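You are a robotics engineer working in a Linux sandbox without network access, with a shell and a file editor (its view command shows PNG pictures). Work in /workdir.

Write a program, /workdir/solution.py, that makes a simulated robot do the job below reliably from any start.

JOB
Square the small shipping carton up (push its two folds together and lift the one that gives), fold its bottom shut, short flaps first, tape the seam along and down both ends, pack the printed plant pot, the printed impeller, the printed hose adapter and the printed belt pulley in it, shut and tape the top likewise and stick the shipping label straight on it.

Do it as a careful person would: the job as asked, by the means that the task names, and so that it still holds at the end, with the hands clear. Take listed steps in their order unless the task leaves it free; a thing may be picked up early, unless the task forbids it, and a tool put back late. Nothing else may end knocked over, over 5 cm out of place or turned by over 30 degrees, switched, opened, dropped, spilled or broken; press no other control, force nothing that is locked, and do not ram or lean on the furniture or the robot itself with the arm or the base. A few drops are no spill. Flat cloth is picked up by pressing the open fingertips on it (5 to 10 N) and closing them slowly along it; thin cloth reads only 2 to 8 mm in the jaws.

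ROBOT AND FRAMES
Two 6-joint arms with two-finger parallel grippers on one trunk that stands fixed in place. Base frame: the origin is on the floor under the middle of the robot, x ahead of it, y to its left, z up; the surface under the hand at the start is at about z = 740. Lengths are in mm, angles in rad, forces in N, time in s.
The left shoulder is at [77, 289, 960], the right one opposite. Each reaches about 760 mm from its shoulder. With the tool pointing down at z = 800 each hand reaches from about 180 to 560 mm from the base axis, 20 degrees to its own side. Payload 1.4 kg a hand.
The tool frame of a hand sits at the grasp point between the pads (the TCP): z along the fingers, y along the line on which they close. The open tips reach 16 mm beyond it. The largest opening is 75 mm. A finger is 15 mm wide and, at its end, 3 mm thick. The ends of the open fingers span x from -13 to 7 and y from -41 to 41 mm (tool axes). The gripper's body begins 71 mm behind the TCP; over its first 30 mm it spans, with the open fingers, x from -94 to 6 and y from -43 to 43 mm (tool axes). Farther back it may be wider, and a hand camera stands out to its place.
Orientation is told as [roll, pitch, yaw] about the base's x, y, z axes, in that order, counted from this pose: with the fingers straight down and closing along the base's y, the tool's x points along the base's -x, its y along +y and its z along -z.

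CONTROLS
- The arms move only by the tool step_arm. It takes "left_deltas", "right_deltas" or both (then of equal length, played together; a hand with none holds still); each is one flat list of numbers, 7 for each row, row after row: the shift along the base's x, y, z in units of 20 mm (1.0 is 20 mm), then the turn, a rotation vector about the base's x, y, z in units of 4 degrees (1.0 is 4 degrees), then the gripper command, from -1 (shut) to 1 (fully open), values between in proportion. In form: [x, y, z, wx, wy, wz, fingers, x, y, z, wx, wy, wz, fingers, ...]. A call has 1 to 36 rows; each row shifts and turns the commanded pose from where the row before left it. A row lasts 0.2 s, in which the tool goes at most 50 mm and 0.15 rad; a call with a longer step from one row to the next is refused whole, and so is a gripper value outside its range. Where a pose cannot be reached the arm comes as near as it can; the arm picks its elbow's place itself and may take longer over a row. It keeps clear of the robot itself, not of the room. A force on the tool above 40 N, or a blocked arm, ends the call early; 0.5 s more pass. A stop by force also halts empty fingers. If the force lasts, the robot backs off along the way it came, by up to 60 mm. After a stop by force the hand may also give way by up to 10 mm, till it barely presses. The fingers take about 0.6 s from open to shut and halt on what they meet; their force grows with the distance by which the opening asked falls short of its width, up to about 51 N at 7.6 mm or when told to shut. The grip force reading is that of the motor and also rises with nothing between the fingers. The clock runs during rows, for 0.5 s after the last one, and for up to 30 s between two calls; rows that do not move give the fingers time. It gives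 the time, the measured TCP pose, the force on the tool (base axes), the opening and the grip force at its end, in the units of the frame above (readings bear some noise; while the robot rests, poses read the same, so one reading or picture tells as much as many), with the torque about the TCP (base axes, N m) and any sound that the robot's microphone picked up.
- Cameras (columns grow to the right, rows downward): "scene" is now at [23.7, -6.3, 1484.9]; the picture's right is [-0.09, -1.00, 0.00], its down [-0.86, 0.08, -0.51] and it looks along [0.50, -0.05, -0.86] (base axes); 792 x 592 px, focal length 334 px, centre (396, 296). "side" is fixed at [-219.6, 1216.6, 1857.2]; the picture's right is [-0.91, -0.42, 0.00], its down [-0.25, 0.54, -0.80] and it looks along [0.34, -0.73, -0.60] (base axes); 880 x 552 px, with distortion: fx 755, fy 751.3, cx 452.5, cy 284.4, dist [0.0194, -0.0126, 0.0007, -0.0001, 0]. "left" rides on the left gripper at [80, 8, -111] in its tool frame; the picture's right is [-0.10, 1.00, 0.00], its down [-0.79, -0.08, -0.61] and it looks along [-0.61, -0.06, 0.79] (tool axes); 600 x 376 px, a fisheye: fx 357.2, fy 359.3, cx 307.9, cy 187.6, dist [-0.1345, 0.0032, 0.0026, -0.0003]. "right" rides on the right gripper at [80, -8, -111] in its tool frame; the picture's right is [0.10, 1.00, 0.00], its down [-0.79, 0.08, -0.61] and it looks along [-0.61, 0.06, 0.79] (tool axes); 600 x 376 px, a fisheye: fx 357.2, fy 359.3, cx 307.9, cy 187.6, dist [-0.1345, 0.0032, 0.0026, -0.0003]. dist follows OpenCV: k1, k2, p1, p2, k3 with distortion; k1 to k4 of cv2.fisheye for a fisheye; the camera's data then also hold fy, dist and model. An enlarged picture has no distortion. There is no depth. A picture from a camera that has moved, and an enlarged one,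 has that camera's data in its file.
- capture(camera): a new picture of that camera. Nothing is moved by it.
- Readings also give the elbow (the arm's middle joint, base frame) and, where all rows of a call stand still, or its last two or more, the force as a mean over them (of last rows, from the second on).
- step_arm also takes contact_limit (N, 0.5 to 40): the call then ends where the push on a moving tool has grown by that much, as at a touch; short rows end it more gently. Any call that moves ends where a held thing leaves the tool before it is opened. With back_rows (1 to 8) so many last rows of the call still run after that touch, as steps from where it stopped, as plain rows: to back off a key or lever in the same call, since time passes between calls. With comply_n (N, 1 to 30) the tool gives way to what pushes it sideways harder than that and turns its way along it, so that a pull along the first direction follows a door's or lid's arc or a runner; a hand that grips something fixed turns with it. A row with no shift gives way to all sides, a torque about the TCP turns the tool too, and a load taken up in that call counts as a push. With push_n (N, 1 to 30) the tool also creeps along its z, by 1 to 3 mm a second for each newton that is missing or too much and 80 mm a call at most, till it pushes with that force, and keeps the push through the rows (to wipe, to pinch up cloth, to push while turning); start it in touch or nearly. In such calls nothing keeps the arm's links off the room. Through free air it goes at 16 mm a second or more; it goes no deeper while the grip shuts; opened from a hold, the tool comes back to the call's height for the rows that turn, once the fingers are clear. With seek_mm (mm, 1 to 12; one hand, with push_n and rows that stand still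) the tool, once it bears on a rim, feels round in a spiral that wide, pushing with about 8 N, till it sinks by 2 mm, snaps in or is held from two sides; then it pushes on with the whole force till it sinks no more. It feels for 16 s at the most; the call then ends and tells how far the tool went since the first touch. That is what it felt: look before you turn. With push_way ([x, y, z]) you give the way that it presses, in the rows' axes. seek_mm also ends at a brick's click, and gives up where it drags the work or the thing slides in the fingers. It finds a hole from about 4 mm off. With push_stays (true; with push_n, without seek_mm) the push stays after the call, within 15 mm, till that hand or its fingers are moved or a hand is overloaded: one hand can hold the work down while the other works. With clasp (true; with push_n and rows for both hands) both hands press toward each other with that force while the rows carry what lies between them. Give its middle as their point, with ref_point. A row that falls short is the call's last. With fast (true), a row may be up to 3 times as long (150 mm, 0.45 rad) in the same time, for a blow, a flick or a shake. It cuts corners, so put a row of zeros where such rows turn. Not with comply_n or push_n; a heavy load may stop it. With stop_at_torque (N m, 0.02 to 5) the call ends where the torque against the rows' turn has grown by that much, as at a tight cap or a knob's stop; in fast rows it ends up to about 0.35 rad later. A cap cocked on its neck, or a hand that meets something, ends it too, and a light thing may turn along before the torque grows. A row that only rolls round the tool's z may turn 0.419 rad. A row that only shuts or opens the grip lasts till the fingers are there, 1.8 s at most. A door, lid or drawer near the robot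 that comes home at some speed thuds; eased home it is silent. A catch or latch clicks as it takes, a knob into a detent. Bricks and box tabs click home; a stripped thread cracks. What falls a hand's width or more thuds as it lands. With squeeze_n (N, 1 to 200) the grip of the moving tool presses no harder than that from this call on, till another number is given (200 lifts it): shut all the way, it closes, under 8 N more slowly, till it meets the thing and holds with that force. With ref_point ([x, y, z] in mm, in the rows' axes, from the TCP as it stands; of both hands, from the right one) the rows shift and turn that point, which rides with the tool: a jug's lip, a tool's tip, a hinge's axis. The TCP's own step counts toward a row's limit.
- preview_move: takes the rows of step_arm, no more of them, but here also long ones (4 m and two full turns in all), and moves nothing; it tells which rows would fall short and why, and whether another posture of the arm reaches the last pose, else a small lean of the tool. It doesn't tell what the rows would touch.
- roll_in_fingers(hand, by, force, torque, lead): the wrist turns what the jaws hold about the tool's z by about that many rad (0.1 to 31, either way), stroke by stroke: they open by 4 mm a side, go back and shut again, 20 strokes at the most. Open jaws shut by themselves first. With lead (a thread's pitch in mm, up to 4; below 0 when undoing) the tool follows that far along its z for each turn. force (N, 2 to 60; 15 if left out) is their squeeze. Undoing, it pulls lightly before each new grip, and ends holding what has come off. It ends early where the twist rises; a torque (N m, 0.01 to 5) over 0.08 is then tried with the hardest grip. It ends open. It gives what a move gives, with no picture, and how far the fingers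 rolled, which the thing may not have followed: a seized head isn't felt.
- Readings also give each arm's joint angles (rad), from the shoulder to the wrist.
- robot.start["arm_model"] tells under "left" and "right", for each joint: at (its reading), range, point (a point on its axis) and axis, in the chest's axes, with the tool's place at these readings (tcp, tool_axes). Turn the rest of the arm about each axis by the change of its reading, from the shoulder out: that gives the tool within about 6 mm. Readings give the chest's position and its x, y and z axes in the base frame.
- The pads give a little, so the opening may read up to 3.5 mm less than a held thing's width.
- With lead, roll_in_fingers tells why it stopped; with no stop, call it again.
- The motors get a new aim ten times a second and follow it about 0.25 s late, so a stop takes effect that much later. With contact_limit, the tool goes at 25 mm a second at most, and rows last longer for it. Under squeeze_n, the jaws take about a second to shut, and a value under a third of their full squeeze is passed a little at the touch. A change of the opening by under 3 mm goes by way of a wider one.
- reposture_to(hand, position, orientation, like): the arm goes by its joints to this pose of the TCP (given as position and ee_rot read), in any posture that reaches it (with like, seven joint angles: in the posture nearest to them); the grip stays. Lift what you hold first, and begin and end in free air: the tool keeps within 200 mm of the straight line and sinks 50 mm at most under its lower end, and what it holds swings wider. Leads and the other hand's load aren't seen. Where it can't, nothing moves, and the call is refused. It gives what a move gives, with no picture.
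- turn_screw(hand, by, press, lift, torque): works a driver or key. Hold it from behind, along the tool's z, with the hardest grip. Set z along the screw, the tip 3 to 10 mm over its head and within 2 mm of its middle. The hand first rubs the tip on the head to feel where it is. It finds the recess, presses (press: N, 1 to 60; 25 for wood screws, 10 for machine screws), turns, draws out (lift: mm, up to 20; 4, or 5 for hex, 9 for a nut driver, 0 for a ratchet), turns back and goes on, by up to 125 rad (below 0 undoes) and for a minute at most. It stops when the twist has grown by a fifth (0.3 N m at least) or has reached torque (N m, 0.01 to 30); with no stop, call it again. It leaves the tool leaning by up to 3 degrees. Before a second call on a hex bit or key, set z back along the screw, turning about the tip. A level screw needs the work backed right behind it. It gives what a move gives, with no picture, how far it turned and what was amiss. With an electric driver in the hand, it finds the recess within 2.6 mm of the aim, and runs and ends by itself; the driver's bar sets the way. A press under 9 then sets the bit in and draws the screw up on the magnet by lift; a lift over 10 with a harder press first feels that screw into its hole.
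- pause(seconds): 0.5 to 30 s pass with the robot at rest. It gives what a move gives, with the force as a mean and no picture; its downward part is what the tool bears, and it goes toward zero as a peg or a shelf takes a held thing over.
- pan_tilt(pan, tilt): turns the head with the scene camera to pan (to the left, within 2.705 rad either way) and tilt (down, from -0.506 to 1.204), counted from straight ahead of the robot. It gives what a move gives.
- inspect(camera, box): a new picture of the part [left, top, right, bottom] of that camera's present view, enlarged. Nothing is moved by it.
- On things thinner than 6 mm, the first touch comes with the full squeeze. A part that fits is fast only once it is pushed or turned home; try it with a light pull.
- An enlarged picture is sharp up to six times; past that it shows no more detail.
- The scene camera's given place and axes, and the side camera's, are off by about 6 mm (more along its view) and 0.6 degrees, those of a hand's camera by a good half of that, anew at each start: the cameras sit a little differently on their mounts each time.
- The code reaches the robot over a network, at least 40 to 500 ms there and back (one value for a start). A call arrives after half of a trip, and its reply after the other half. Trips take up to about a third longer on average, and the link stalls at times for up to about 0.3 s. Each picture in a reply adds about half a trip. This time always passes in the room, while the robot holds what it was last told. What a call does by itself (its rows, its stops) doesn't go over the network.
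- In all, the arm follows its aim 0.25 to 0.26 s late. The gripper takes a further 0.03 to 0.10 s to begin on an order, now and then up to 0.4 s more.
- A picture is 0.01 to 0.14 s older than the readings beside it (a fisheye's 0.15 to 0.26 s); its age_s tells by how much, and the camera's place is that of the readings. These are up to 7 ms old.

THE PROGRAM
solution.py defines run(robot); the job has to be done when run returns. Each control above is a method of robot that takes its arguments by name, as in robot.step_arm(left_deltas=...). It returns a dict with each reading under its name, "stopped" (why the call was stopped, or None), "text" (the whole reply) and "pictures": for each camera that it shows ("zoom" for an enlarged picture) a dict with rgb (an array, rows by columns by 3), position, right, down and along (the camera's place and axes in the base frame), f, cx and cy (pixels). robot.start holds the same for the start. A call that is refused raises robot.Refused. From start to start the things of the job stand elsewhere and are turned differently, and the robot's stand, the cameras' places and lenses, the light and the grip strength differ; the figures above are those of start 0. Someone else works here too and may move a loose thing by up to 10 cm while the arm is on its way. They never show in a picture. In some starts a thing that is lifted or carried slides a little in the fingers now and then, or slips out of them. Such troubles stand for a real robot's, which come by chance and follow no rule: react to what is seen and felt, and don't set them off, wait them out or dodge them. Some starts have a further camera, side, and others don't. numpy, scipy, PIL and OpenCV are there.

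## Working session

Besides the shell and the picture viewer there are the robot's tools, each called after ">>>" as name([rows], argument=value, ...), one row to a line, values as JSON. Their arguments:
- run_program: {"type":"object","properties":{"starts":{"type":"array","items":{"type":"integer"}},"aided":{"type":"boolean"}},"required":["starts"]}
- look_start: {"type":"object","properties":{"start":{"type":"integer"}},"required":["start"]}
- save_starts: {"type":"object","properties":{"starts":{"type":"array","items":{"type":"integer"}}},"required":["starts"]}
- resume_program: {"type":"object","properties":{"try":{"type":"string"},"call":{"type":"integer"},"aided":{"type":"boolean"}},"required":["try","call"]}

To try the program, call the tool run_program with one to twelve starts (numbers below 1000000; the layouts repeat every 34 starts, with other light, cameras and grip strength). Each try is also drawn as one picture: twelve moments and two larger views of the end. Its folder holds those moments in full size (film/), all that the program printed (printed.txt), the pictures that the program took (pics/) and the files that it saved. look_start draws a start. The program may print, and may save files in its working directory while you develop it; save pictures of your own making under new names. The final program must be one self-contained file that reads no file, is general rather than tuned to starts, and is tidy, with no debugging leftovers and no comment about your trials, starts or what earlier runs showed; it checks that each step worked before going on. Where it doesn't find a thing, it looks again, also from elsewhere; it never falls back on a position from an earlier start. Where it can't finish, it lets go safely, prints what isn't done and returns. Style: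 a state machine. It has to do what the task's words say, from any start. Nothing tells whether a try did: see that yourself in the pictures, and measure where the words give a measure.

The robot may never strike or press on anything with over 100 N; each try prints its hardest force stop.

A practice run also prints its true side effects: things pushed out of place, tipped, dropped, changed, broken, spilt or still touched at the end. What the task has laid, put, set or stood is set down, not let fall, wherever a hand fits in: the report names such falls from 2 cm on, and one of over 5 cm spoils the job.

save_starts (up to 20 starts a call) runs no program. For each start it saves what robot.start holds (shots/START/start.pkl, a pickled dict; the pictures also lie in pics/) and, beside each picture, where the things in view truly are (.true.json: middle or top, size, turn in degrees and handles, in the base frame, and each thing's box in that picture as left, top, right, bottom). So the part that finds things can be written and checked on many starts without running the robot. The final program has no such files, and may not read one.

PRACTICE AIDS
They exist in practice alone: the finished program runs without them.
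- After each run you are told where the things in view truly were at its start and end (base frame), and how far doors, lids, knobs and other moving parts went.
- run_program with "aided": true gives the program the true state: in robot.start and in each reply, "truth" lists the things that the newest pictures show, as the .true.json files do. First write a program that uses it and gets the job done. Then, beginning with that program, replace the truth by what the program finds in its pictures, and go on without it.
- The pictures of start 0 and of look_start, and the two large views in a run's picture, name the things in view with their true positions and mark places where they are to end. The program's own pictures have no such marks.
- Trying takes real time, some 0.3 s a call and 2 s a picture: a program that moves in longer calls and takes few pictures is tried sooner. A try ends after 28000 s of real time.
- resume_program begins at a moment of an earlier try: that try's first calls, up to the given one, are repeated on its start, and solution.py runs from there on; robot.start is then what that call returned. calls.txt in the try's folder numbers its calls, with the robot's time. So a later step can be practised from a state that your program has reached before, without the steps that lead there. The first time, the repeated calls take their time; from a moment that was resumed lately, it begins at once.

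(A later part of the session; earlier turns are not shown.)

```bash
cd /workdir && sed -n 322,606p src/60_job.py
```

```text
        self.grip, arms.burden["right"], scene.gun = grip, gun_burden(grip), None
        arms.move(10, right=aim.shifted(75 * Z).opened(SHUT))

    def lay_gun(self, spot):
        arms = self.arms
        self.travel(speed=26, right=gun_grip_aim(spot, self.grip, 70))
        arms.move(12, right=gun_grip_aim(spot, self.grip, 15))
        arms.move(5, right=gun_grip_aim(spot, self.grip, 0))
        arms.burden["right"] = None
        arms.move(5, right=gun_grip_aim(spot, self.grip, -1))
        arms.fingers("right", 56)
        arms.move(18, right=gun_grip_aim(spot, self.grip, 80))
        self.grip, self.scene.gun = None, spot

    def look_for_flat(self):
        self.scene.carton = self.search("flat carton", lambda view: find_flat(view, self.scene.bench))
        self.scene.carton_size = (FLAT_LOW, FLAT_HIGH)
        return self.scene.carton

    def slide(self, goal, aim_of, height, shape):
        """Slides the carton over the table, under a fingertip of each hand."""
        arms, start = self.arms, self.scene.carton
        self.travel(**{hand: aim_of(hand, start, height + 35) for hand in HANDS})
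        self.check_carton(shape)
        depths = arms.touch(**{hand: (aim_of(hand, start, height + 2), -Z) for hand in HANDS})

        def dragging(hand, share):
            aim, ahead = (aim_of(hand, start.towards(goal, s), height + 2 - depths[hand]) for s in (share, share + .01))
            return aim.pushing(-5 * Z + (2.2 * unit(ahead.tip - aim.tip) if share else 0))

        arms.move(8, **together(dragging, np.linspace(0, 1, 2 + int(start.off(goal)[1] / 8))))
        self.scene.carton = goal
        arms.move(12, **together(lambda hand, lift: aim_of(hand, goal, height + lift), (4, 40)))
        self.rest(*HANDS)

    def align(self):
        """Slides the flat carton to where it can be squared."""
        flat, goal = self.look_for_flat(), self.plan.squaring
        distance, angle = flat.off(goal)
        if self.plan.squaring_cost(flat) < self.plan.squaring_cost(goal) + 100 * self.visits["align", self.top] or distance < 8 and angle < 3:
            return "square"
        self.slide(goal, drag_aim, 10, [corners(FLAT_LOW, FLAT_HIGH)])
        return "align"

    def check_carton(self, bodies):
        """Makes sure, with the hands already near, that the carton is still where it was seen."""
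        view, carton = self.carton_view(40), self.scene.carton
        here, _, quality = fit_carton(view, carton, lambda: bodies)
        if quality < .85:
            here = max((here, _, quality), fit_carton(view, carton, lambda: bodies, (), 100), key=lambda fit: fit[2])[0]
        distance, angle = here.off(carton)
        if distance > 16 or angle > 8:
            self.scene.carton = here
            raise Trouble("the carton has been moved")

    # ------------------------------------------------------------ squaring and turning the carton

    def pin(self, flat):
        """Wedges the left fingertips in between the near flaps, while the right ones keep the carton from sliding."""
        arms = self.arms
        depths = arms.touch(40, left=(pin_aim(flat, -108, 22), -Z), right=(hold_aim(flat, 30), -Z))
        upper, hold = 22 - depths["left"], hold_aim(flat, 30 - depths["right"]).pushing(-11 * Z)
        arms.move(10, right=hold)
        for below in (6, 8, 4.5, 9):
            arms.move(10, left=[pin_aim(flat, -112, upper + 14), pin_aim(flat, -148, upper + 10), pin_aim(flat, -148, upper - below + 1)])
            error = arms.beyond("left", pin_aim(flat, -148, upper - below))[2]
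            for deep in (-117, -109, -101)[:1 + self.visits["square", self.top]]:
                arms.move(4, left=pin_aim(flat, deep, upper - below - .5 * error))
                across = (arms.pose("left").tip - flat.origin) @ flat.across
                if across < deep - 4:
                    break
            arms.move(4, left=pin_aim(flat, across, upper - 8).pushing(3 * flat.across - 10 * Z))
            if 6.5 < TABLE + upper - arms.pose("left").tip[2] < 13:
                return pin_aim(flat, across, upper - 8)
            arms.move(10, left=pin_aim(flat, -148, upper + 10))
        raise Trouble("the fingertips did not get in between the flaps")

    def square(self):
        """Pins the lower wall by its flap, and feels for the fold that gives."""
        arms, flat, self.retry = self.arms, self.scene.carton, "align"
        self.travel(left=pin_aim(flat, -108, 45), right=hold_aim(flat, 45))
        self.check_carton([corners(FLAT_LOW, FLAT_HIGH)])
        pin = self.pin(flat).pushing(3 * flat.across - 15 * Z)
        arms.move(left=[pin] * 2, right=[hold_aim(flat, 45), fold_aim(flat, 0, 170, 40)])
        height = 9 - arms.touch(right=(fold_aim(flat, 0, 167, 6), -Z))["right"]
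        arms.move(8, right=fold_aim(flat, 0, 165, height))
        depth = arms.touch(right=(fold_aim(flat, 0, 156, height), flat.along))["right"]
        stages = [(angle, 152 - angle / 18) for angle in (0, 0, 5, 10, 20, 35, 50, 70, 90, 105, 120, 135, 137)]
        return self.raise_fold(pin, Spot(*flat.at(depth - 4)[:2], flat.yaw), height, stages, 8)

    def raise_fold(self, pin, flat, height, stages, seconds):
        """Pushes the end wall up, by (angle, radius), and holds it well past square, since it springs back."""
        arms, radius, self.retry = self.arms, stages[-1][1], "stand_up"

        def raising(hand, stage):
            angle = stage[0]
            way = np.interp(angle, (15, 50), (1, sin(angle))) * (flat.along - .38 * flat.across) + min(0, cos(angle)) * Z
            push = np.interp(angle, (10, 45, 120, 135), (7, 2.5, 2.5, 3.5)) * way
            return pin.pushing(-.8 * level(push)) if hand == "left" else fold_aim(flat, *stage, height).pushing(push)

        self.scene.carton_size = (vec(-END, -TUBE, 0), vec(END, TUBE, 2 * FLANK))
        arms.move(7, **together(raising, stages))
        arms.pause(seconds)
        arms.move(12, left=[pin] * 5, right=[fold_aim(flat, angle, radius + 5, height) for angle in (125, 110, 95, 80)] + [fold_aim(flat, 62, 177, height)])
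        arms.move(15, left=[pin.free().shifted(10 * Z), pin_aim(flat, -134, 48)], right=[fold_aim(flat, 55, 190)] * 2)
        self.rest(*HANDS)
        return "stand_up"

    def look_at_lying_carton(self):
        """Gives the angle at which its end walls stand."""
        view = self.carton_view()
        fits = [fit_carton(view, self.scene.carton, lambda angle: [lying_shape(angle)], [skew], 50) for skew in (10, 50, 90)]
        spot, (skew,), quality = max(fits, key=lambda fit: fit[2])
        if quality < .75:
            raise Trouble("the carton does not look as it should")
        self.scene.carton = spot
        return skew

    def square_again(self):
        """Pins the carton that stands open but leans, and pushes it past square once more."""
        arms, skew, self.retry = self.arms, self.look_at_lying_carton(), "stand_up"
        flat = self.scene.carton
        self.travel(left=pin_aim(flat, -130, 48), right=fold_aim(flat, skew - 20, 175))
        arms.move(12, left=pin_aim(flat, -112, 22), right=fold_aim(flat, skew - 15, 125))
        height = 8 - arms.touch(left=(pin_aim(flat, -112, 8), -Z))["left"]
        pin = pin_aim(flat, -112, height).pushing(3 * flat.across - 15 * Z)
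        return self.raise_fold(pin, flat, 3, [(angle, 125) for angle in (skew - 12, *steps(skew - 12, 138, 15))], min(10, 92 - skew))

    def clasp(self, quarter, share, shape, spots):
        """Presses both hands on the end walls, and gives the gap between where they bear and where the walls were seen."""
        arms, gap = self.arms, 0

        def beside(lift, *pressing):
            return {hand: clasp_aim(hand, spots[hand], quarter, share, lift - 20 * share, *pressing) for hand in HANDS}

        self.travel(**beside(25, 24))
        self.check_carton(shape)
        arms.move(15, **beside(0, 22))
        while gap > -25:
            arms.move(6, **beside(0, gap, CLASP))
            error = sum(arms.beyond(hand, arms.aim[hand]) @ spots[hand].along * SIDE[hand] for hand in HANDS) / 2
            gap += error
            if error > -3:
                return gap
        raise Trouble("the hands did not bear on the end walls")

    def carry_carton(self, quarter, shape, turned=0):
        """Takes the carton between both hands, swings its near side up unless it is turned already, and sets it down square on."""
        arms, goal = self.arms, self.plan.square_on
        starts = {hand: by_end_wall(hand, self.scene.carton) for hand in HANDS}
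        gap = self.clasp(quarter, turned, shape, starts)

        def carrying(hand, stage):
            share, lift = stage
            return clasp_aim(hand, starts[hand].towards(goal, min(1, 1.6 * share)), quarter, max(turned, share), -20 if turned else lift, gap, CLASP)

        self.scene.carton_size = (vec(-END, -TUBE, 0), vec(END, TUBE, 2 * TUBE))
        arms.move(9, 4, **together(carrying, [(0, 0), (0, 26)] + [(share, 32) for share in steps(0, 1, .17)]))
        arms.move(5, **together(carrying, [(1, -5)]))
        self.scene.carton = goal

    def unclasp(self):
        arms, along = self.arms, self.plan.square_on.along
        arms.move(10, **together(lambda hand, away: arms.aim[hand].free().shifted(SIDE[hand] * away * along + away / 2 * Z), (0, 28)))
        self.rest(*HANDS)

    def look_at_tube(self):
        """Gives the angle between the walls of the carton that stands with both ends open."""
        return self.look_at_carton(lambda angle: [tube_shape(angle)], 90)[0]

    def true_up(self):
        """Shifts the hands that clasp the standing carton against each other, till its corners are square."""
        for _ in range(3):
            error = 91 - self.look_at_tube()
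            if abs(error) < 2.5:
                break
            self.arms.move(4, **{hand: self.arms.aim[hand].shifted(SIDE[hand] * END * sin(error) * self.plan.square_on.across) for hand in HANDS})

    def stand_up(self):
        """Stands the squared carton on one of its open ends."""
        self.scene.carton, posture = find_posture(self.carton_view(), self.scene.carton, 204, 204)
        if posture == "open":
            self.scene.carton_size = (vec(-END, -FLANK, 0), vec(END, FLANK, 2 * TUBE))
            skew = self.look_at_tube()
            if abs(skew - 90) < 7:
                self.finished("square the carton up")
                return "crease_short_flaps"
            self.carry_carton(STAND_UP, [tube_shape(skew)], 1)
        else:
            skew = self.look_at_lying_carton()
            if skew < 80:
                return "align" if skew < 15 else "square_again"
            self.carry_carton(STAND_UP, [lying_shape(skew)])
        with suppress(Trouble):
            self.true_up()
        self.unclasp()
        return "stand_up"

    def look_at_open_carton(self, short):
        """Gives the shape of the standing carton, whose short flaps are folded in by an angle, and its long flaps' angles."""
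        near, far = self.look_at_carton(lambda *long: standing_shape(self.top, (short, short, *long)), 0, 0)
        return standing_shape(self.top, (short, short, near, far)), near, far

    def face_open_carton(self, short):
        """As look_at_open_carton, but shoves the carton back first if it has strayed from its station."""
        seen = self.look_at_open_carton(short)
        start, goal = self.scene.carton, self.plan.square_on
        if start.off(goal)[0] < 42 and start.off(goal)[1] < 14:
            return seen
        self.carry_carton(STAND_UP if self.top == UPSIDE_DOWN else SET_UPRIGHT, seen[0], 1)
        self.unclasp()
        return self.look_at_open_carton(short)

    # ------------------------------------------------------------ shutting a face

    def crease_short_flaps(self):
        """Folds the short flaps half way, one at a time, while the other hand keeps the light carton from sliding."""
        arms, top = self.arms, self.top
        first = 0 if top == UPSIDE_DOWN else -15
        shape, _, _ = self.face_open_carton(first)
        carton = self.scene.carton
        self.travel(**{hand: short_flap_aim(hand, carton, top, first, 35) for hand in HANDS})
        self.check_carton(shape)
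        for hand, other in OTHER.items():
            arms.move(15, **{other: [brace_aim(other, carton, top, 22), brace_aim(other, carton, top)],
                             hand: [short_flap_aim(hand, carton, top, first, gap) for gap in (30, 15)]})
            for angles in (range(first, 46, 15), (60, 75, 90, 105)):
                arms.move(10, **{hand: [short_flap_aim(hand, carton, top, angle, 0, 1.5 + angle / 66) for angle in angles]})
                if norm(arms.beyond(hand, arms.aim[hand])) > 25:
                    self.retry = "spread_long_flaps" if top == UPRIGHT else self.retry
                    raise Trouble("a short flap did not give")
            arms.move(15, **{other: [brace_aim(other, carton, top, 22)] * 3,
                             hand: [short_flap_aim(hand, carton, top, *stage) for stage in ((70,), (35, 12), (0, 35))]})
        return "fold_short_flaps"

    def fold_short_flaps(self):
        """Folds both short flaps in, well past level, since they spring back."""
        arms, carton, top, last, self.retry = self.arms, self.scene.carton, self.top, 165, "crease_short_flaps"
        arms.move(15, **together(lambda hand, angle: short_flap_aim(hand, carton, top, angle, 20), (0, 25)))
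        arms.move(10, **together(lambda hand, angle: short_flap_aim(hand, carton, top, angle, 0, angle / 41), range(45, last + 1, 15)))
        if max(norm(arms.beyond(hand, arms.aim[hand])) for hand in HANDS) > 22:
            raise Trouble("the short flaps did not go down")
        arms.pause(8 if top == UPSIDE_DOWN else 15)
        arms.move(15, **together(lambda hand, angle: short_flap_aim(hand, carton, top, angle), range(last - 15, 59, -15)))
        arms.move(**{hand: short_flap_aim(hand, carton, top, 45, 50) for hand in HANDS})
        self.rest(*HANDS)
        return "fold_long_flaps"

    def draw_carton(self, start, goal, far):
        """Draws the open carton over the table by its far flap, which the left hand pinches."""
        self.arms.move(10, 3, left=[pinch_aim(start.towards(goal, share), self.top, far, 4, -1) for share in np.linspace(0, 1, 6)]
                       + [pinch_aim(goal, self.top, far)])
        self.scene.carton = goal

    def fold_long_flaps(self):
        """Draws the carton round by its far flap, folds both long flaps and leaves the left hand holding them down."""
        arms, top, goal = self.arms, self.top, self.plan.taping
        shape, _, far = self.look_at_open_carton(90)
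        start = self.scene.carton
        start = start.turned(max(0, SQUARE_ON + 2 - start.yaw), start.at(80, FLANK))
        self.travel(left=pinch_aim(start, top, far, opening=50).back(70))
        self.check_carton(shape)
        arms.move(15, left=pinch_aim(start, top, far))
        if not 1.2 < arms.fingers("left", SHUT) < 6:
            arms.fingers("left", 40)
            arms.move(15, left=arms.aim["left"].back(70))
            raise Trouble("the far flap was not gripped")
        self.draw_carton(start, goal, far)
        self.look_at_open_carton(90)
        carton = self.scene.carton
        pinch = pinch_aim(goal, top, far)

        def folding(hand, angle):
            push = near_flap_aim(carton, top, angle, 0, np.interp(angle, (0, 20, 40, 80, 90), (1.5, 5.5, 6.5, 7, 10)))
            force, at = push.loads[0]
            return push if hand == "right" else pinch.pushing(-(force @ carton.across) * carton.across, at).pushing(-5 * Z, carton.at(30))

        self.travel(right=near_flap_aim(carton, top, 0, 40))
        self.fold_near_flap(folding, carton, far)
        most = next((angle for angle in (76, 70, 64) if Sweep([("left", pinch_aim(carton, top, angle))]).cost([]) < 150), 58)
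        self.retry = "refold_long_flaps"
        arms.move(8, 4, left=[pinch_aim(carton, top, angle, 0, 5) for angle in steps(0, most, 13)])
        arms.pause(4)
        free = most - 31
        arms.move(8, 4, left=[pinch_aim(carton, top, most - 16, 0, 3), pinch_aim(carton, top, free)])
```

```bash
cd /workdir && cat src/40_poses.py
```

```text
# ---------------------------------------------------------------- the poses of each manoeuvre

SQUARE_ON, ASLANT = 90.0, 139.0           # the seam's heading for two-handed work, and for taping
SPREAD = 12                               # how far the short top flaps stand out for packing


def outward(hand, point):
    """The level direction from a shoulder to a point."""
    return unit(level(point - (60, 300 * SIDE[hand], 0)))


def from_above(hand, point, least_tilt):
    """The shut fingertips at a point, with the tool leaning away from its shoulder, the more the farther off that is."""
    way, tilt = outward(hand, point), (norm(level(point - (60, 300 * SIDE[hand], 0))) - 330) / 6
    return fingertip(point, axes(leaning(way, float(np.clip(tilt, least_tilt, 46))), -way), SHUT)


def drag_aim(hand, flat, height):
    return from_above(hand, flat.at(70 if hand == "left" else -190, 0, height), 5)


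def pin_aim(flat, across, height):
    """The left fingertips, which slip in between the near flaps and hold the lower one down."""
    way = heading(flat.yaw - 107)
    return fingertip(flat.at(-20, across, height), axes(leaning(way, 33), cross(Z, way)), SHUT)


def hold_aim(flat, height):
    """The right fingertips on the far flaps, opposite the left ones."""
    return from_above("right", flat.at(-15, 88, height), 30)


def fold_aim(flat, angle, radius=150, height=3):
    """The right fingertips on the fold that gives, with the end wall raised to an angle."""
    lean = .3 + .25 * float(np.clip((angle - 60) / 40, 0, 1))
    tool = axes(.1 * flat.across + lean * flat.along - (1.02 - .4 * lean) * Z, -flat.across)
    return fingertip(flat.at(-112 - radius * cos(angle), -30, height + radius * sin(angle)), tool, SHUT)


# A quarter turn about the seam's direction, near side up. From the middle of the walls, as the carton is before: how far it
# reaches down and away from the robot, and where the fingertips go (away, up). They are open, and so turn it with them.
Quarter = namedtuple("Quarter", "below beyond axle")
STAND_UP = Quarter(FLANK, TUBE, (0, 14))
LAY_DOWN = Quarter(TUBE, FLANK, (-12, -6))
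SET_UPRIGHT = Quarter(FLANK, WALL / 2 + 3, (-17, 13))

# The ways in which the carton with the taped bottom can be: the box that it fills, and the turn that it needs next.
Posture = namedtuple("Posture", "low high quarter")
POSTURES = {"upside down": Posture((-END, -FLANK, 0), (END, FLANK, UPSIDE_DOWN), LAY_DOWN),
            "lying": Posture((-END, -WALL / 2 - 4, 0), (END, TUBE, 2 * FLANK), SET_UPRIGHT),
            "backwards": Posture((-END, -TUBE, 0), (END, WALL / 2 + 4, 2 * FLANK), STAND_UP),
            "open": Posture((-END, -FLANK, 0), (END, FLANK, UPRIGHT + FLAP), None)}


def by_end_wall(hand, carton):
    """The spot at which a carton that stood square on would have its end wall, on a hand's side, in the same place."""
    return carton.turned(SQUARE_ON - carton.yaw, carton.at(SIDE[hand] * END))


def clasp_aim(hand, carton, quarter, share, lift=0, gap=0, force=0):
    """The fingertips on an end wall, part of the way through a quarter turn."""
    inward, turn = -SIDE[hand] * carton.along, rot(carton.along, 90 * share)
    tool = axes(cos(58) * leaning(carton.across, 65 - 90 * share) + sin(58) * inward, inward)
    height = quarter.beyond * sin(90 * share) + quarter.below * cos(90 * share) + lift
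    point = carton.at(SIDE[hand] * (END + gap), 0, height) + turn @ (quarter.axle[0] * carton.across + quarter.axle[1] * Z)
    return fingertip(point, tool, 62).pushing(force * inward)


def slide_aim(hand, carton, height):
    """The shut fingertips on the squared carton's upper side, to slide it about."""
    return from_above(hand, carton.at(SIDE[hand] * 88, 0, height), 32)


def short_flap_aim(hand, carton, top, angle, gap=0, force=0, radius=50):
    out = SIDE[hand] * carton.along
    up_the_flap, off_the_flap = cos(angle) * Z - sin(angle) * out, cos(angle) * out + sin(angle) * Z
    point = carton.at(SIDE[hand] * 108.5, 0, top - 8) + radius * up_the_flap + (6 + gap) * off_the_flap
    tilt = float(np.interp(angle, (0, 75, 115, 165), (50, 25, 25, 8)))
    return fingertip(point, axes(leaning(-out, tilt), out), SHUT).pushing(-force * off_the_flap)


def brace_aim(hand, carton, top, gap=0):
    """The fingertips on an end wall, just under its flap."""
    return short_flap_aim(hand, carton, top, 0, gap, 0, -4)


def spread_aim(hand, carton, long, angle, gap=0, force=0, radius=55):
    """The shut fingertips inside a long or a short top flap, which is folded out by an angle."""
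    side = SIDE[hand] * carton.along
    out, hinge = (SIDE[hand] * carton.across, 74.5) if long else (side, 108.5)
    way, tilt = (unit(.4 * carton.across - side), 28) if long else (carton.across, 12)
    up_the_flap, onto_the_flap = cos(angle) * Z + sin(angle) * out, cos(angle) * out - sin(angle) * Z
    point = carton.at(0, 0, UPRIGHT - 7) + hinge * out + radius * up_the_flap - (6 + gap) * onto_the_flap
    return fingertip(point, axes(leaning(way, tilt), -way), SHUT).pushing(force * onto_the_flap)


def pinch_aim(carton, top, angle=0, lift=0, down=0, opening=None):
    """The left fingers round the end of the far long flap, which is folded in by an angle."""
    t, n = carton.along, carton.across
    up_the_flap = cos(angle) * Z - sin(angle) * n
    tool = axes(-sin(62) * t - cos(62) * up_the_flap, cos(62) * t - sin(62) * up_the_flap)
    aim = Aim(carton.at(80, 74.5, top - 4 + lift) + 50 * up_the_flap, tool, (), opening)
    return aim.pushing(-down * Z, carton.at(30))


def near_flap_aim(carton, top, angle, gap=0, force=0):
    n = carton.across
    up_the_flap, off_the_flap = cos(angle) * Z + sin(angle) * n, sin(angle) * Z - cos(angle) * n
    point = carton.at(-35, -74.5, top - 4) + np.interp(angle, (0, 20, 40, 90), (56, 58, 64, 58)) * up_the_flap + (4 + gap) * off_the_flap
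    return fingertip(point, axes(leaning(n, 55 - angle / 3) + .25 * carton.along, -n), SHUT).pushing(-force * off_the_flap)


def straddle_aim(carton, top, angle=90, gap=0, force=0):
    """The left fingertips, one over each long flap; the far flap is folded in by an angle."""
    n = carton.across
    up_the_flap, off_the_flap = cos(angle) * Z - sin(angle) * n, sin(angle) * Z + cos(angle) * n
    point = carton.at(70, 74.5, top - 4) + 46 * up_the_flap + (5 + gap) * off_the_flap
    return fingertip(point - 31 * n, axes(leaning(-carton.along, 27), -Z), 60).pushing(-force * off_the_flap, point)


def steady_aim(carton, top, force=0):
    """The left fingertips on the top beside the tape, clear of the tape gun at the left end."""
    way = heading(carton.yaw - 193)
    return fingertip(carton.at(42, 40, top), axes(leaning(way, 40), -way) @ rot(Z, 12), SHUT).pushing(force * (carton.along / 6 - Z))


# A grip on the tape gun's handle: the tool's pose in the gun's frame. The gun is fetched by a plain one and
# works by the reversed one, with the hand's camera towards the roll.
PLAIN_GRIPS = {tilt: Aim(vec(-80, -17, -4), axes(leaning(X, tilt), -X)) for tilt in (0, 12, 24, 36)}
REVERSED_GRIP = Aim(vec(-42, -17, -4), axes(leaning(X, 10), X))


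def gun_grip_aim(gun, grip, lift=0, opening=None):
    return Aim(gun.put(grip.position + (GUN_HALF + lift) * Z), gun.axes @ grip.axes, (), opening)


def gun_burden(grip):
    spheres = np.column_stack([(GUN_SPHERES[:, :3] - grip.position) @ grip.axes, GUN_SPHERES[:, 3]])
    return Burden(spheres, 5.0, (vec(25, -5, -3) - grip.position) @ grip.axes)


def roller_aim(carton, grip, along, height, pitch, force=np.zeros(3), across=0):
    """The hand's pose that puts the roller's axis square across the seam; at pitch 0 the gun points straight down."""
    t = carton.along
    x, y = leaning(-t, pitch), -leaning(t, 90 - pitch)
    gun = np.column_stack([x, y, cross(x, y)])
    point = carton.at(along, across, height)
    return Aim(point + gun @ (grip.position - ROLLER), gun @ grip.axes).pushing(force, point)


def part_aim(part, spot, way, tilt, height=0, opening=None):
    """The fingers round a part, the tool leaning along a way with its camera trailing."""
    return Aim(spot.at(0, 0, height + part.grip + TIP * cos(tilt)), axes(leaning(way, tilt), -way), (), opening)


def part_burden(part, tilt):
    radius, height = part_size(part)
    down = vec(sin(tilt), 0, cos(tilt))
    return Burden(np.r_[down * (part.grip + TIP * cos(tilt) - height / 2), radius + 3][None], 0, np.zeros(3))


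TILTS = (8, 20, 35, 47)                   # at more than the last, the hand's camera would meet the table

# Where each part goes in the carton, how far the tool leans so that the hand fits in, where the hand enters, and at
# what height it moves aside. The places are a little too far out: the hand then nudges the carton, and so is at its wall.
Slot = namedtuple("Slot", "along across tilt entry height")
SLOTS = {IMPELLER: Slot(-84, 24, 40, -60, 26), PULLEY: Slot(84, -24, 40, 61, 26),
         ADAPTER: Slot(33, 25, 14, 25, 42), POT: Slot(-26, -25, 11, -19, 52)}
FLOOR = 7.0


def slot_aim(part, carton, along, across, height):
    """The hand with a part, so high over the carton's floor. High up it leans more, which lengthens its reach."""
    tilt = max(SLOTS[part].tilt, np.interp(height, (75, 120, 200), (11, 24, 38)))
    return part_aim(part, Spot(*carton.at(along, across)[:2], 0), -SIDE[part.hand] * carton.along, tilt, FLOOR + height)


def label_goal(carton):
    return Spot(*carton.at(0, -18)[:2], carton.yaw)


def label_aim(label, height, skew, tilt, depth=13, opening=None):
    """The left fingers above and below the label's free end, at an angle to its length; the label dips by the tilt."""
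    way = heading(label.yaw + 180 + skew)
    tool = rot(label.across, tilt) @ axes(way, cross(Z, way))
    return fingertip(label.at(LABEL_LENGTH / 2, 0, height) + depth * way, tool, opening)


def label_burden(skew):
    return Burden(np.r_[rot(Y, -skew) @ vec(0, 0, 45), 50][None], 0, np.zeros(3))


def smoothing_aim(label, along, height, force=0):
    """The right fingertips on the label's middle line."""
    way = heading(label.yaw - 50)
    return fingertip(label.at(along, 0, height), axes(leaning(way, 35), -way), SHUT).pushing(-force * Z)
```

```bash
cd /workdir && ls; ls -d tries/* 2>/dev/null | tail -5; cat mk; cat lg; cat dev/harness.py; for r in 098 100 101 102; do f=$(ls -d */${r}_* 2>/dev/null | head -1); echo $f; ls $f | head -20; done
```

```text
__pycache__
dev
lg
lt
mk
pics
runs
shots
sm
solution.py
src
start0
view
#!/bin/bash
# mk [stop_state] [patch code]   dev build;   mk final   plain build
cd /workdir
if [ "$1" = final ]; then cat src/*.py > solution.py; else
(cat src/*.py; echo; echo "_STOP='$1'"; echo "_PATCH='''$2 '''"; echo "_JOBLINE=$(grep -n '    def run(self)' src/60_job.py | cut -d: -f1)"; cat dev/harness.py) > solution.py; fi
python3 -m py_compile solution.py && python3 -m pyflakes solution.py 2>/dev/null | grep -v '_R\b' | head; date +%T
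#!/bin/bash
# lg run_number [start] [from pattern]
for d in /workdir/runs/$1_*${2}; do echo "=== $d"; grep -v '^  File\|^    \s*[~^a-zJ]' $d/log.txt | sed -n "/${3:-.}/,\$p" | cut -c1-190; done


# ---- development harness
import pickle as _pk, sys as _sys, glob as _glob, traceback as _tb, os as _os, json as _json
np.set_printoptions(precision=1,suppress=True,linewidth=170)
def _log(*a):
    with open('log.txt','a') as f: f.write(' '.join(map(str,a))+'\n')
_I=lambda v:','.join('%d'%round(float(x)) for x in v)
class _Rec:
    def __init__(s,robot): s._r=robot; s.Refused=robot.Refused; s.start=robot.start; s.n=0; s.truth={}; s.fresh={}
    def __getattr__(s,name):
        def f(**kw):
            s.n+=1; rep=getattr(s._r,name)(**kw)
            if rep.get('pictures'): s.fresh={t['name']:t for t in rep.get('truth',[])}; s.truth.update(s.fresh)
            for l in rep['text'].split('\n'):
                if l.startswith('heard') or 'out of reach' in l or 'stopped in' in l: _log('   !',l[:180])
            return rep
        return f
def _caller():
    f=_sys._getframe(2)
    while f and not isinstance(f.f_locals.get('self'),Job) or f.f_code.co_name in ('travel','rest','feel','press','m'): f=f.f_back
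    return '%s:%d'%(f.f_code.co_name[:10],f.f_lineno-_L0)
_L0=Job.run.__code__.co_firstlineno-int(_JOBLINE)
_move=Arms.move
def _lmove(s,*a,**k):
    try: _move(s,*a,**k)
    finally:
        o='#%d %ds %s %s'%(s.robot.n,s.reading['time_s'],_caller(),_sys._getframe(1).f_code.co_name[:3])
        for h in HANDS:
            if h in k:
                pt=s.aim[h].loads[0][1] if s.burden[h] and s.burden[h].weight>2 and s.aim[h].loads else None
                o+=' |%s %s e%s F%s w%.1f'%(h[0],_I(s.pose(h).tip),_I(s.beyond(h,s.aim[h],pt)),_I(s.reading[h+'_wrist_force']),s.width(h))
        _log(o)
Arms.move=_lmove
def _tc(R):
    T=R.fresh; N='small shipping carton'; o=''
    if N in T: o='C %s y%s t%s '%(_I(T[N]['centre']),T[N].get('yaw'),T[N].get('tilt'))
    if N+' inside' in T: o+='in %s '%_I(T[N+' inside']['top'])
    return o+' '.join('%s=%d'%(''.join(w[0] for w in n[22:].replace(' flap','').split()),t['now']) for n,t in sorted(T.items()) if n.startswith(N) and 'now' in t)
def _wrap(name,show):
    g=globals()[name]
    def f(*a,**k):
        r=g(*a,**k); _log('   >',name,'#%d'%_R.n,show(r,a)); return r
    globals()[name]=f
_T=lambda n:(lambda t:t and _I(t['centre'])+' y%s t%s'%(t.get('yaw'),t.get('tilt')))(_R.fresh.get(n))
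_wrap('fit_carton',lambda r,a:'%s %s q%.2f | %s'%(_I(r[0]),r[1],r[2],_tc(_R)))
_wrap('find_flat',lambda r,a:'%s | %s'%(r and _I(r),_T('small shipping carton')))
_wrap('find_gun',lambda r,a:'%s | %s'%(r and _I(r),_T(next((k for k in _R.fresh if 'gun' in k),''))))
_wrap('find_label',lambda r,a:'%s | %s'%(r and _I(r),_T('shipping label')))
_wrap('refine_gun',lambda r,a:'%s from %s | %s'%(r and _I(r),_I(a[1]),_T(next((k for k in _R.fresh if 'gun' in k),''))))
_wrap('refine_part',lambda r,a:'%s %s from %s | %s'%(a[1].name,r and _I(r),_I(a[2]),_T('printed '+a[1].name)))
_cv=Job.carton_view
def _lcv(s,*a):
    v=_cv(s,*a)
    if _sys._getframe(1).f_code.co_name not in ('look_at_carton','check_carton','stand_up','turn_over','look_at_lying_carton'): _log('   > view #%d'%_R.n,_tc(_R))
    return v
Job.carton_view=_lcv
class _Pk(_pk.Pickler):
    def persistent_id(s,o):
        if o is _R: return 'robot'
        if isinstance(o,Part): return 'part:'+o.name
        if isinstance(o,type) and globals().get(o.__name__) is o and o is not Rotation: return 'class:'+o.__name__
class _Un(_pk.Unpickler):
    def persistent_load(s,k): return _R if k=='robot' else globals()[k[6:]] if k[0]=='c' else next(p for p in PARTS if p.name==k[5:])
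def _key(r): return [round(float(x),1) for x in [r['time_s'],*r['left_position'],*r['right_position']]]
_MOST=4
def run(robot):
    global _R
    _R=_Rec(robot); job=None
    try:
        if robot.start['time_s']>1:
            best=min(((abs(vec(_json.load(open(f)))-_key(robot.start))@vec(.2,1,1,1,1,1,1),-_os.path.getmtime(f),f) for f in _glob.glob('/workdir/runs/*/snap_*.json')))
            f=best[2][:-4]+'pkl'; job,_R.n=_Un(open(f,'rb')).load(); _log('resumed',f,round(best[0],1),job.state); job.arms.reading=robot.start
            globals()["job"]=job; exec(_PATCH,globals())
        else: job=Job(_R)
        step=Job.step
        def lstep(s):
            _log('== %s call %d'%(s.state,_R.n)); name='snap_%03d_%s'%(_R.n,s.state)
            s.arms.reading={k:v for k,v in s.arms.reading.items() if k!='pictures'}
            if s.eyes.camera: s.eyes.camera.rgb=None
            _Pk(open(name+'.pkl','wb')).dump((s,_R.n)); _json.dump(_key(s.arms.reading),open(name+'.json','w'))
            if s.state==_STOP or s.visits['recover',s.top]>=_MOST: raise SystemExit
            step(s)
            if s.state=='make_room' and name.endswith('survey'):
                p,sc=s.plan,s.scene; _log('plan',*map(_I,(p.squaring,p.square_on,p.taping,p.parking)),'bench',_I(sc.bench),'board',sc.board and _I(sc.board),'mount',s.eyes.mount)
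                _pk.dump({**{k:getattr(sc,k) and tuple(getattr(sc,k)) for k in ('bench','board','feeder','gun','carton')},'parts':{p.name:tuple(v) for p,v in sc.parts.items()}},open('scene.pkl','wb'))
        Job.step=lstep; job.run(); _log('== end',job.state)
    except SystemExit: _log('== stopped')
    except Exception: _log('== EXC',_tb.format_exc()[-700:])
_wrap('refine_grip',lambda r,a:'lean %s roller %s'%(turn_between(a[2].axes,r.axes),a[1].axes@(r.axes.T@(ROLLER-r.position)-a[2].axes.T@(ROLLER-a[2].position))))
_wrap('refine_label',lambda r,a:'%s from %s | %s %s'%(r and np.array(r),np.array(a[2]),_T('shipping label'),_tc(_R)))
_sd=Job.set_down
def _lsd(s,*a):
    r=_sd(s,*a); s.eyes.robot.capture(camera='scene'); _log('   > parts',[(n[8:12],_I(t['centre']),t.get('tilt')) for n,t in _R.fresh.items() if n.startswith('printed')],_tc(_R)[:50]); return r
Job.set_down=_lsd
def _stepwise(job,every=2,cam='side'):
    move=Arms.move
    def m(*a,**k):
        L=[v for v in k.values() if isinstance(v,list)]
        n=len(L[0]) if L else 1
        if _sys._getframe(1).f_code.co_name in ('travel','touch'): return move(*a,**k)
        for i in range(0,n,every):
            move(*a,**{h:(v[i:i+every] if isinstance(v,list) else v) for h,v in k.items()})
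            p=_R.capture(camera=cam)['pictures'][cam]; _log('   > step #%d'%_R.n,_tc(_R))
    Arms.move=m
_wrap('find_posture',lambda r,a:r[1])
def print(*a): _log('## ',*a)
_rs=Arms.resync
def _lrs(s,h):
    e=s.beyond(h,s.aim[h]); _rs(s,h); _log('   > resync',h,_I(e),'->',_I(s.beyond(h,s.aim[h])),s.reading['text'][:60].replace('\n',' '))
Arms.resync=_lrs
_wrap('taped_share',lambda r,a:'%.2f'%r)
def _zooms(job,point,half,first,last):
    move=Arms.move
    def m(*a,**k):
        move(*a,**k)
        if _R.n>last: raise SystemExit
        if _R.n>=first:
            v=job.eyes.close_up(point,half); cv2.imwrite('z_%03d.png'%_R.n,v.rgb[...,::-1].astype(np.uint8))
            for c in _CAMS: cv2.imwrite('z_%03d_%s.png'%(_R.n,c),np.asarray(_R.capture(camera=c)['pictures'][c]['rgb'])[...,::-1])
            _log('   > zoom #%d'%_R.n,_tc(_R)[:40],_T('red tape gun'))
    Arms.move=m
_CAMS=[]
runs/098_start14
calls.txt
film
film.png
log.txt
pics
printed.txt
snap_088_square.json
snap_088_square.pkl
snap_111_stand_up.json
snap_111_stand_up.pkl
snap_124_stand_up.json
snap_124_stand_up.pkl
snap_126_crease_short_flaps.json
snap_126_crease_short_flaps.pkl
snap_137_fold_short_flaps.json
snap_137_fold_short_flaps.pkl
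snap_143_fold_long_flaps.json
snap_143_fold_long_flaps.pkl
snap_164_tape.json
snap_164_tape.pkl
runs/100_start14
calls.txt
film
film.png
log.txt
pics
printed.txt
snap_164_tape.json
snap_164_tape.pkl
solution.py
z_186.png
z_186_left.png
z_189.png
z_189_left.png
z_192.png
z_192_left.png
z_195.png
z_195_left.png
z_198.png
z_198_left.png
z_201.png
runs/101_start14
calls.txt
film
film.png
log.txt
pics
printed.txt
snap_164_tape.json
snap_164_tape.pkl
snap_206_recover.json
snap_206_recover.pkl
snap_220_refold_long_flaps.json
snap_220_refold_long_flaps.pkl
snap_229_tape.json
snap_229_tape.pkl
snap_256_recover.json
snap_256_recover.pkl
snap_268_tape.json
snap_268_tape.pkl
snap_293_recover.json
snap_293_recover.pkl
runs/102_start0
calls.txt
film
film.png
log.txt
pics
printed.txt
solution.py
```

```bash
cd /workdir && grep -n -A14 "def bear" runs/101_start14/solution.py; grep -n -A5 "def steady_aim" runs/091_start0/solution.py runs/087_start13/solution.py 2>/dev/null; ./lg 101 start14 | grep -v "tou |\|reach_rou\|resync\|lay_gun\|_gun" | sed 's/ w0.0//g;s/ w21..//g;s/ in [0-9].*//' | sed -n 1,75p
```

```text
927:    def bear(self, hand, aim):
928-        """Presses with the shut fingers harder than a plain move may: the arm creeps on by itself. It needs a resync afterwards."""
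929-        self.move(8, **{hand: aim})
930-        before, after = self.command[hand], command_for(hand, aim, limited=False)
931-        if norm(after.position - before.position) > 10:
932-            way, self.command[hand] = unit(after.position - before.position), after
933-            self.play({hand: [[0, 0, 0, *turn_between(before.axes, after.axes) / 24 / 4, -1]] * 24},
934-                      push_n=float(sum(force for force, _ in aim.loads) @ way), push_way=way.tolist())
935-
936-    def fingers(self, hand, opening, squeeze=200):
937-        """Opens or shuts the fingers and gives their width."""
938-        self.move(squeeze=squeeze, **{hand: self.aim[hand].opened(opening)})
939-        return self.width(hand)
940-
941-    def beyond(self, hand, aim, point=None):
runs/091_start0/solution.py:1115:def steady_aim(carton, top, force=0):
runs/091_start0/solution.py-1116-    """The left fingertips on the top beside the tape, clear of the tape gun at the left end."""
runs/091_start0/solution.py-1117-    way = heading(carton.yaw - 202)
runs/091_start0/solution.py-1118-    return fingertip(carton.at(32, 40, top), axes(leaning(way, 39), -way), SHUT).pushing(-force * Z)
runs/091_start0/solution.py-1119-
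runs/091_start0/solution.py-1120-
--
runs/087_start13/solution.py:1112:def steady_aim(carton, top, force=0):
runs/087_start13/solution.py-1113-    """The left fingertips on the top beside the tape, clear of the tape gun at the left end."""
runs/087_start13/solution.py-1114-    way = heading(carton.yaw - 202)
runs/087_start13/solution.py-1115-    return fingertip(carton.at(32, 40, top), axes(leaning(way, 39), -way), SHUT).pushing(-force * Z)
runs/087_start13/solution.py-1116-
runs/087_start13/solution.py-1117-
=== /workdir/runs/101_start14
resumed /workdir/runs/100_start14/snap_164_tape.pkl 0.0 tape
== tape call 164
   > fit_carton #165 477,-44,134 [] q0.95 | C 423,-98,866 y-46.0 t90
#183 369s tape:686 tra |r 662,-204,1090 e3,0,9 F5,0,-2
   > refine_grip #185 lean [0.  6.4 0. ] roller [-10.4   0.4   0. ]
#186 373s tape:691 tap |r 643,-203,1033 e4,-1,0 F7,0,-4
#187 377s tape:693 pre |l 427,-1,917 e-2,4,-5 F-2,3,18 w59.7 |r 621,-181,1028 e-23,14,3 F-5,-5,-6
#188 379s tape:693 pre |l 427,-1,917 e-2,4,-5 F-2,3,17 w59.7 |r 606,-179,1051 e-2,4,0 F8,-6,-5
   ! heard: rip
#189 381s tape:693 pre |l 423,2,918 e-7,8,-4 F-3,4,19 w59.7 |r 600,-179,1086 e-5,2,-3 F6,-7,-6
   ! heard: rip
#190 385s tape:694 tap |l 426,-1,916 e-3,5,-6 F2,-1,19 w59.7 |r 604,-185,1098 e6,-3,2 F-4,-1,-5
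#191 387s tape:695 tap |r 583,-161,1137 e6,0,1 F4,0,-3
   ! heard: rip
#192 392s tape:700 pre |r 580,-162,1111 e-11,-3,-16 F4,0,8
#193 393s tape:700 pre |r 579,-162,1109 e-8,1,-2 F3,-2,11
   ! heard: rip, rip
#194 396s tape:700 pre |r 541,-120,1115 e6,-2,5 F3,-2,9
#195 400s tape:704 tap |l 401,21,987 e-1,-1,-3 F0,-1,-2 w59.7
#196 403s tape:705 tra |l 394,299,1221 e0,-1,2 F1,-1,3 w59.7
   ! heard: rip, rip, rip
#197 408s tape:706 pre |r 450,-24,1139 e15,3,18 F2,1,7
#198 410s tape:706 pre |r 447,-22,1138 e4,0,-1 F-1,-2,2
   ! heard: rip, rip
#199 415s tape:706 pre |r 365,59,1121 e3,-4,5 F0,-3,6
   ! heard: rip, rip
#200 419s tape:706 pre |r 302,123,1082 e-1,-5,-2 F0,-3,7
#201 426s tape:708 tap |r 242,188,1000 e1,3,4 F0,-1,-3
#202 429s tape:709 tra |l 466,32,959 e-1,1,3 F-3,3,-1
#205 434s tape:712 bea |l 479,17,916 e2,3,-2 F6,-4,8
   ! stopped in row 24 (left hand): the arm was blocked (hand on something outside); the commanded pose is now the measured one
##  tape: the move ended early: stopped in row 24 (left hand): the arm was blocked (hand on something outside); the commanded pose is now the measured one
== recover call 206
#208 444s draw_back:120 dra |l 466,27,956 e-11,8,-15 F-1,1,-2
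#209 446s draw_back:120 dra |r 232,180,996 e-1,0,-26 F1,2,-9
#210 450s let_go:101 tra |l 385,307,1210 e-9,7,-10 F0,-2,-3
   ! heard: snap
#212 457s let_go:101 tra |r 394,-297,1205 e0,3,-15 F3,-2,-6
#220 475s let_go:107 tra |l 393,300,1221 e-1,0,1 F1,0,1 |r 394,-301,1218 e0,-1,-2 F3,0,6 w55.8
== refold_long_flaps call 220
   > fit_carton #221 474,-40,136 [67.2] q0.95 | C 420,-94,866 y-44.0 t90
#222 478s refold_lon:647 tra |r 434,-135,988 e1,-2,1 F4,0,2
#223 483s refold_lon:648 ref |r 488,-79,925 e0,-3,4 F-7,-4,4
#224 486s hold_long_:628 tra |l 433,18,998 e1,1,1 F-10,6,-5 w60.0
#225 488s hold_long_:629 hol |l 432,17,950 e0,0,-2 F4,-1,2 w60.0
#226 491s hold_long_:630 hol |l 409,13,918 e-13,6,-4 F0,1,8 w59.8
#227 493s hold_long_:632 hol |l 408,15,915 e-14,8,-7 F-1,2,19 w59.8 |r 488,-79,928 e0,-3,3 F-5,-3,-1
#228 495s hold_long_:635 hol |r 483,-105,988 e1,-1,2 F-11,-2,-6
#229 498s hold_long_:637 tra |r 395,-299,1223 e1,1,3 F1,1,4
== tape call 229
   > fit_carton #230 474,-40,136 [] q0.96 | C 420,-94,866 y-44.0 t90
#249 528s tape:686 tra |r 664,-194,1088 e5,2,8 F-11,2,-5
   > refine_grip #251 lean [0.  7.1 0. ] roller [-11.   -2.1   0. ]
#252 532s tape:691 tap |r 644,-195,1034 e4,-1,1 F4,-1,-5
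#253 535s tape:693 pre |l 409,13,916 e-14,6,-6 F-2,3,19 w59.8 |r 621,-172,1029 e-23,15,4 F4,-5,-6
#254 537s tape:693 pre |l 404,17,916 e-19,10,-6 F-3,2,21 w59.8 |r 603,-170,1055 e-5,7,3 F18,-9,-6
   ! heard: rip
#255 540s tape:693 pre |l 395,26,916 e-28,19,-6 F-4,4,23 w59.8 |r 591,-164,1092 e-10,8,-1 F6,-7,-5
#256 541s tape:693 pre |l 381,40,915 e-41,33,-7 F-5,4,26 w59.8 |r 576,-155,1113 e-13,17,11 F10,-6,-2
##  tape: the roller did not bear on the carton
== recover call 256
   ! heard: rip
#258 544s let_go:95 let |l 373,51,912 e-49,44,-10 F-4,3,26 w59.8
   ! heard: snap
#259 547s draw_back:120 dra |r 570,-160,1157 e4,-1,0 F11,-1,-3
#260 550s let_go:101 tra |r 396,-300,1228 e2,0,8 F2,0,-1
#268 568s let_go:107 tra |r 394,-301,1218 e1,-1,-1 F1,-2,1 w55.8
== tape call 268
   > fit_carton #269 471,-42,135 [] q0.96 | C 415,-96,866 y-45.0 t90
#286 595s tape:686 tra |r 661,-201,1079 e5,1,-1 F2,0,-5
   > refine_grip #288 lean [0. 6. 0.] roller [-11.6   0.5  -0. ]
#289 599s tape:691 tap |r 641,-200,1034 e4,-2,0 F12,-1,-6
#290 602s tape:693 pre |l 406,12,916 e-16,5,-6 F-4,4,19 w59.8 |r 618,-176,1028 e-24,16,3 F8,-5,-4
#291 604s tape:693 pre |l 403,15,916 e-19,8,-6 F-3,3,21 w59.8 |r 599,-174,1054 e-5,5,1 F15,-6,-4
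```

```bash
cd /workdir && grep -n "steady = " runs/091_start0/solution.py runs/087_start13/solution.py; for d in runs/087_start* runs/091_start*; do echo $d; grep -A4 " bea " $d/log.txt | grep -v "heard: rip\|^--" | sed 's/ w0.0//g;s/ w21..//g;s/ in [0-9].*//' | cut -c1-130 | head -12; done 2>/dev/null | head -130
```

```text
runs/091_start0/solution.py:2073:        steady = steady_aim(carton, top + 3 - depth, 15)
runs/087_start13/solution.py:2059:        steady = steady_aim(carton, top + 3 - depth, 15)
runs/087_start13
runs/087_start2
runs/087_start22
runs/087_start3
runs/087_start5
runs/087_start9
runs/091_start0
runs/091_start10
runs/091_start11
runs/091_start14
runs/091_start15
runs/091_start16
runs/091_start17
runs/091_start2
runs/091_start22
runs/091_start3
runs/091_start4
runs/091_start8
```

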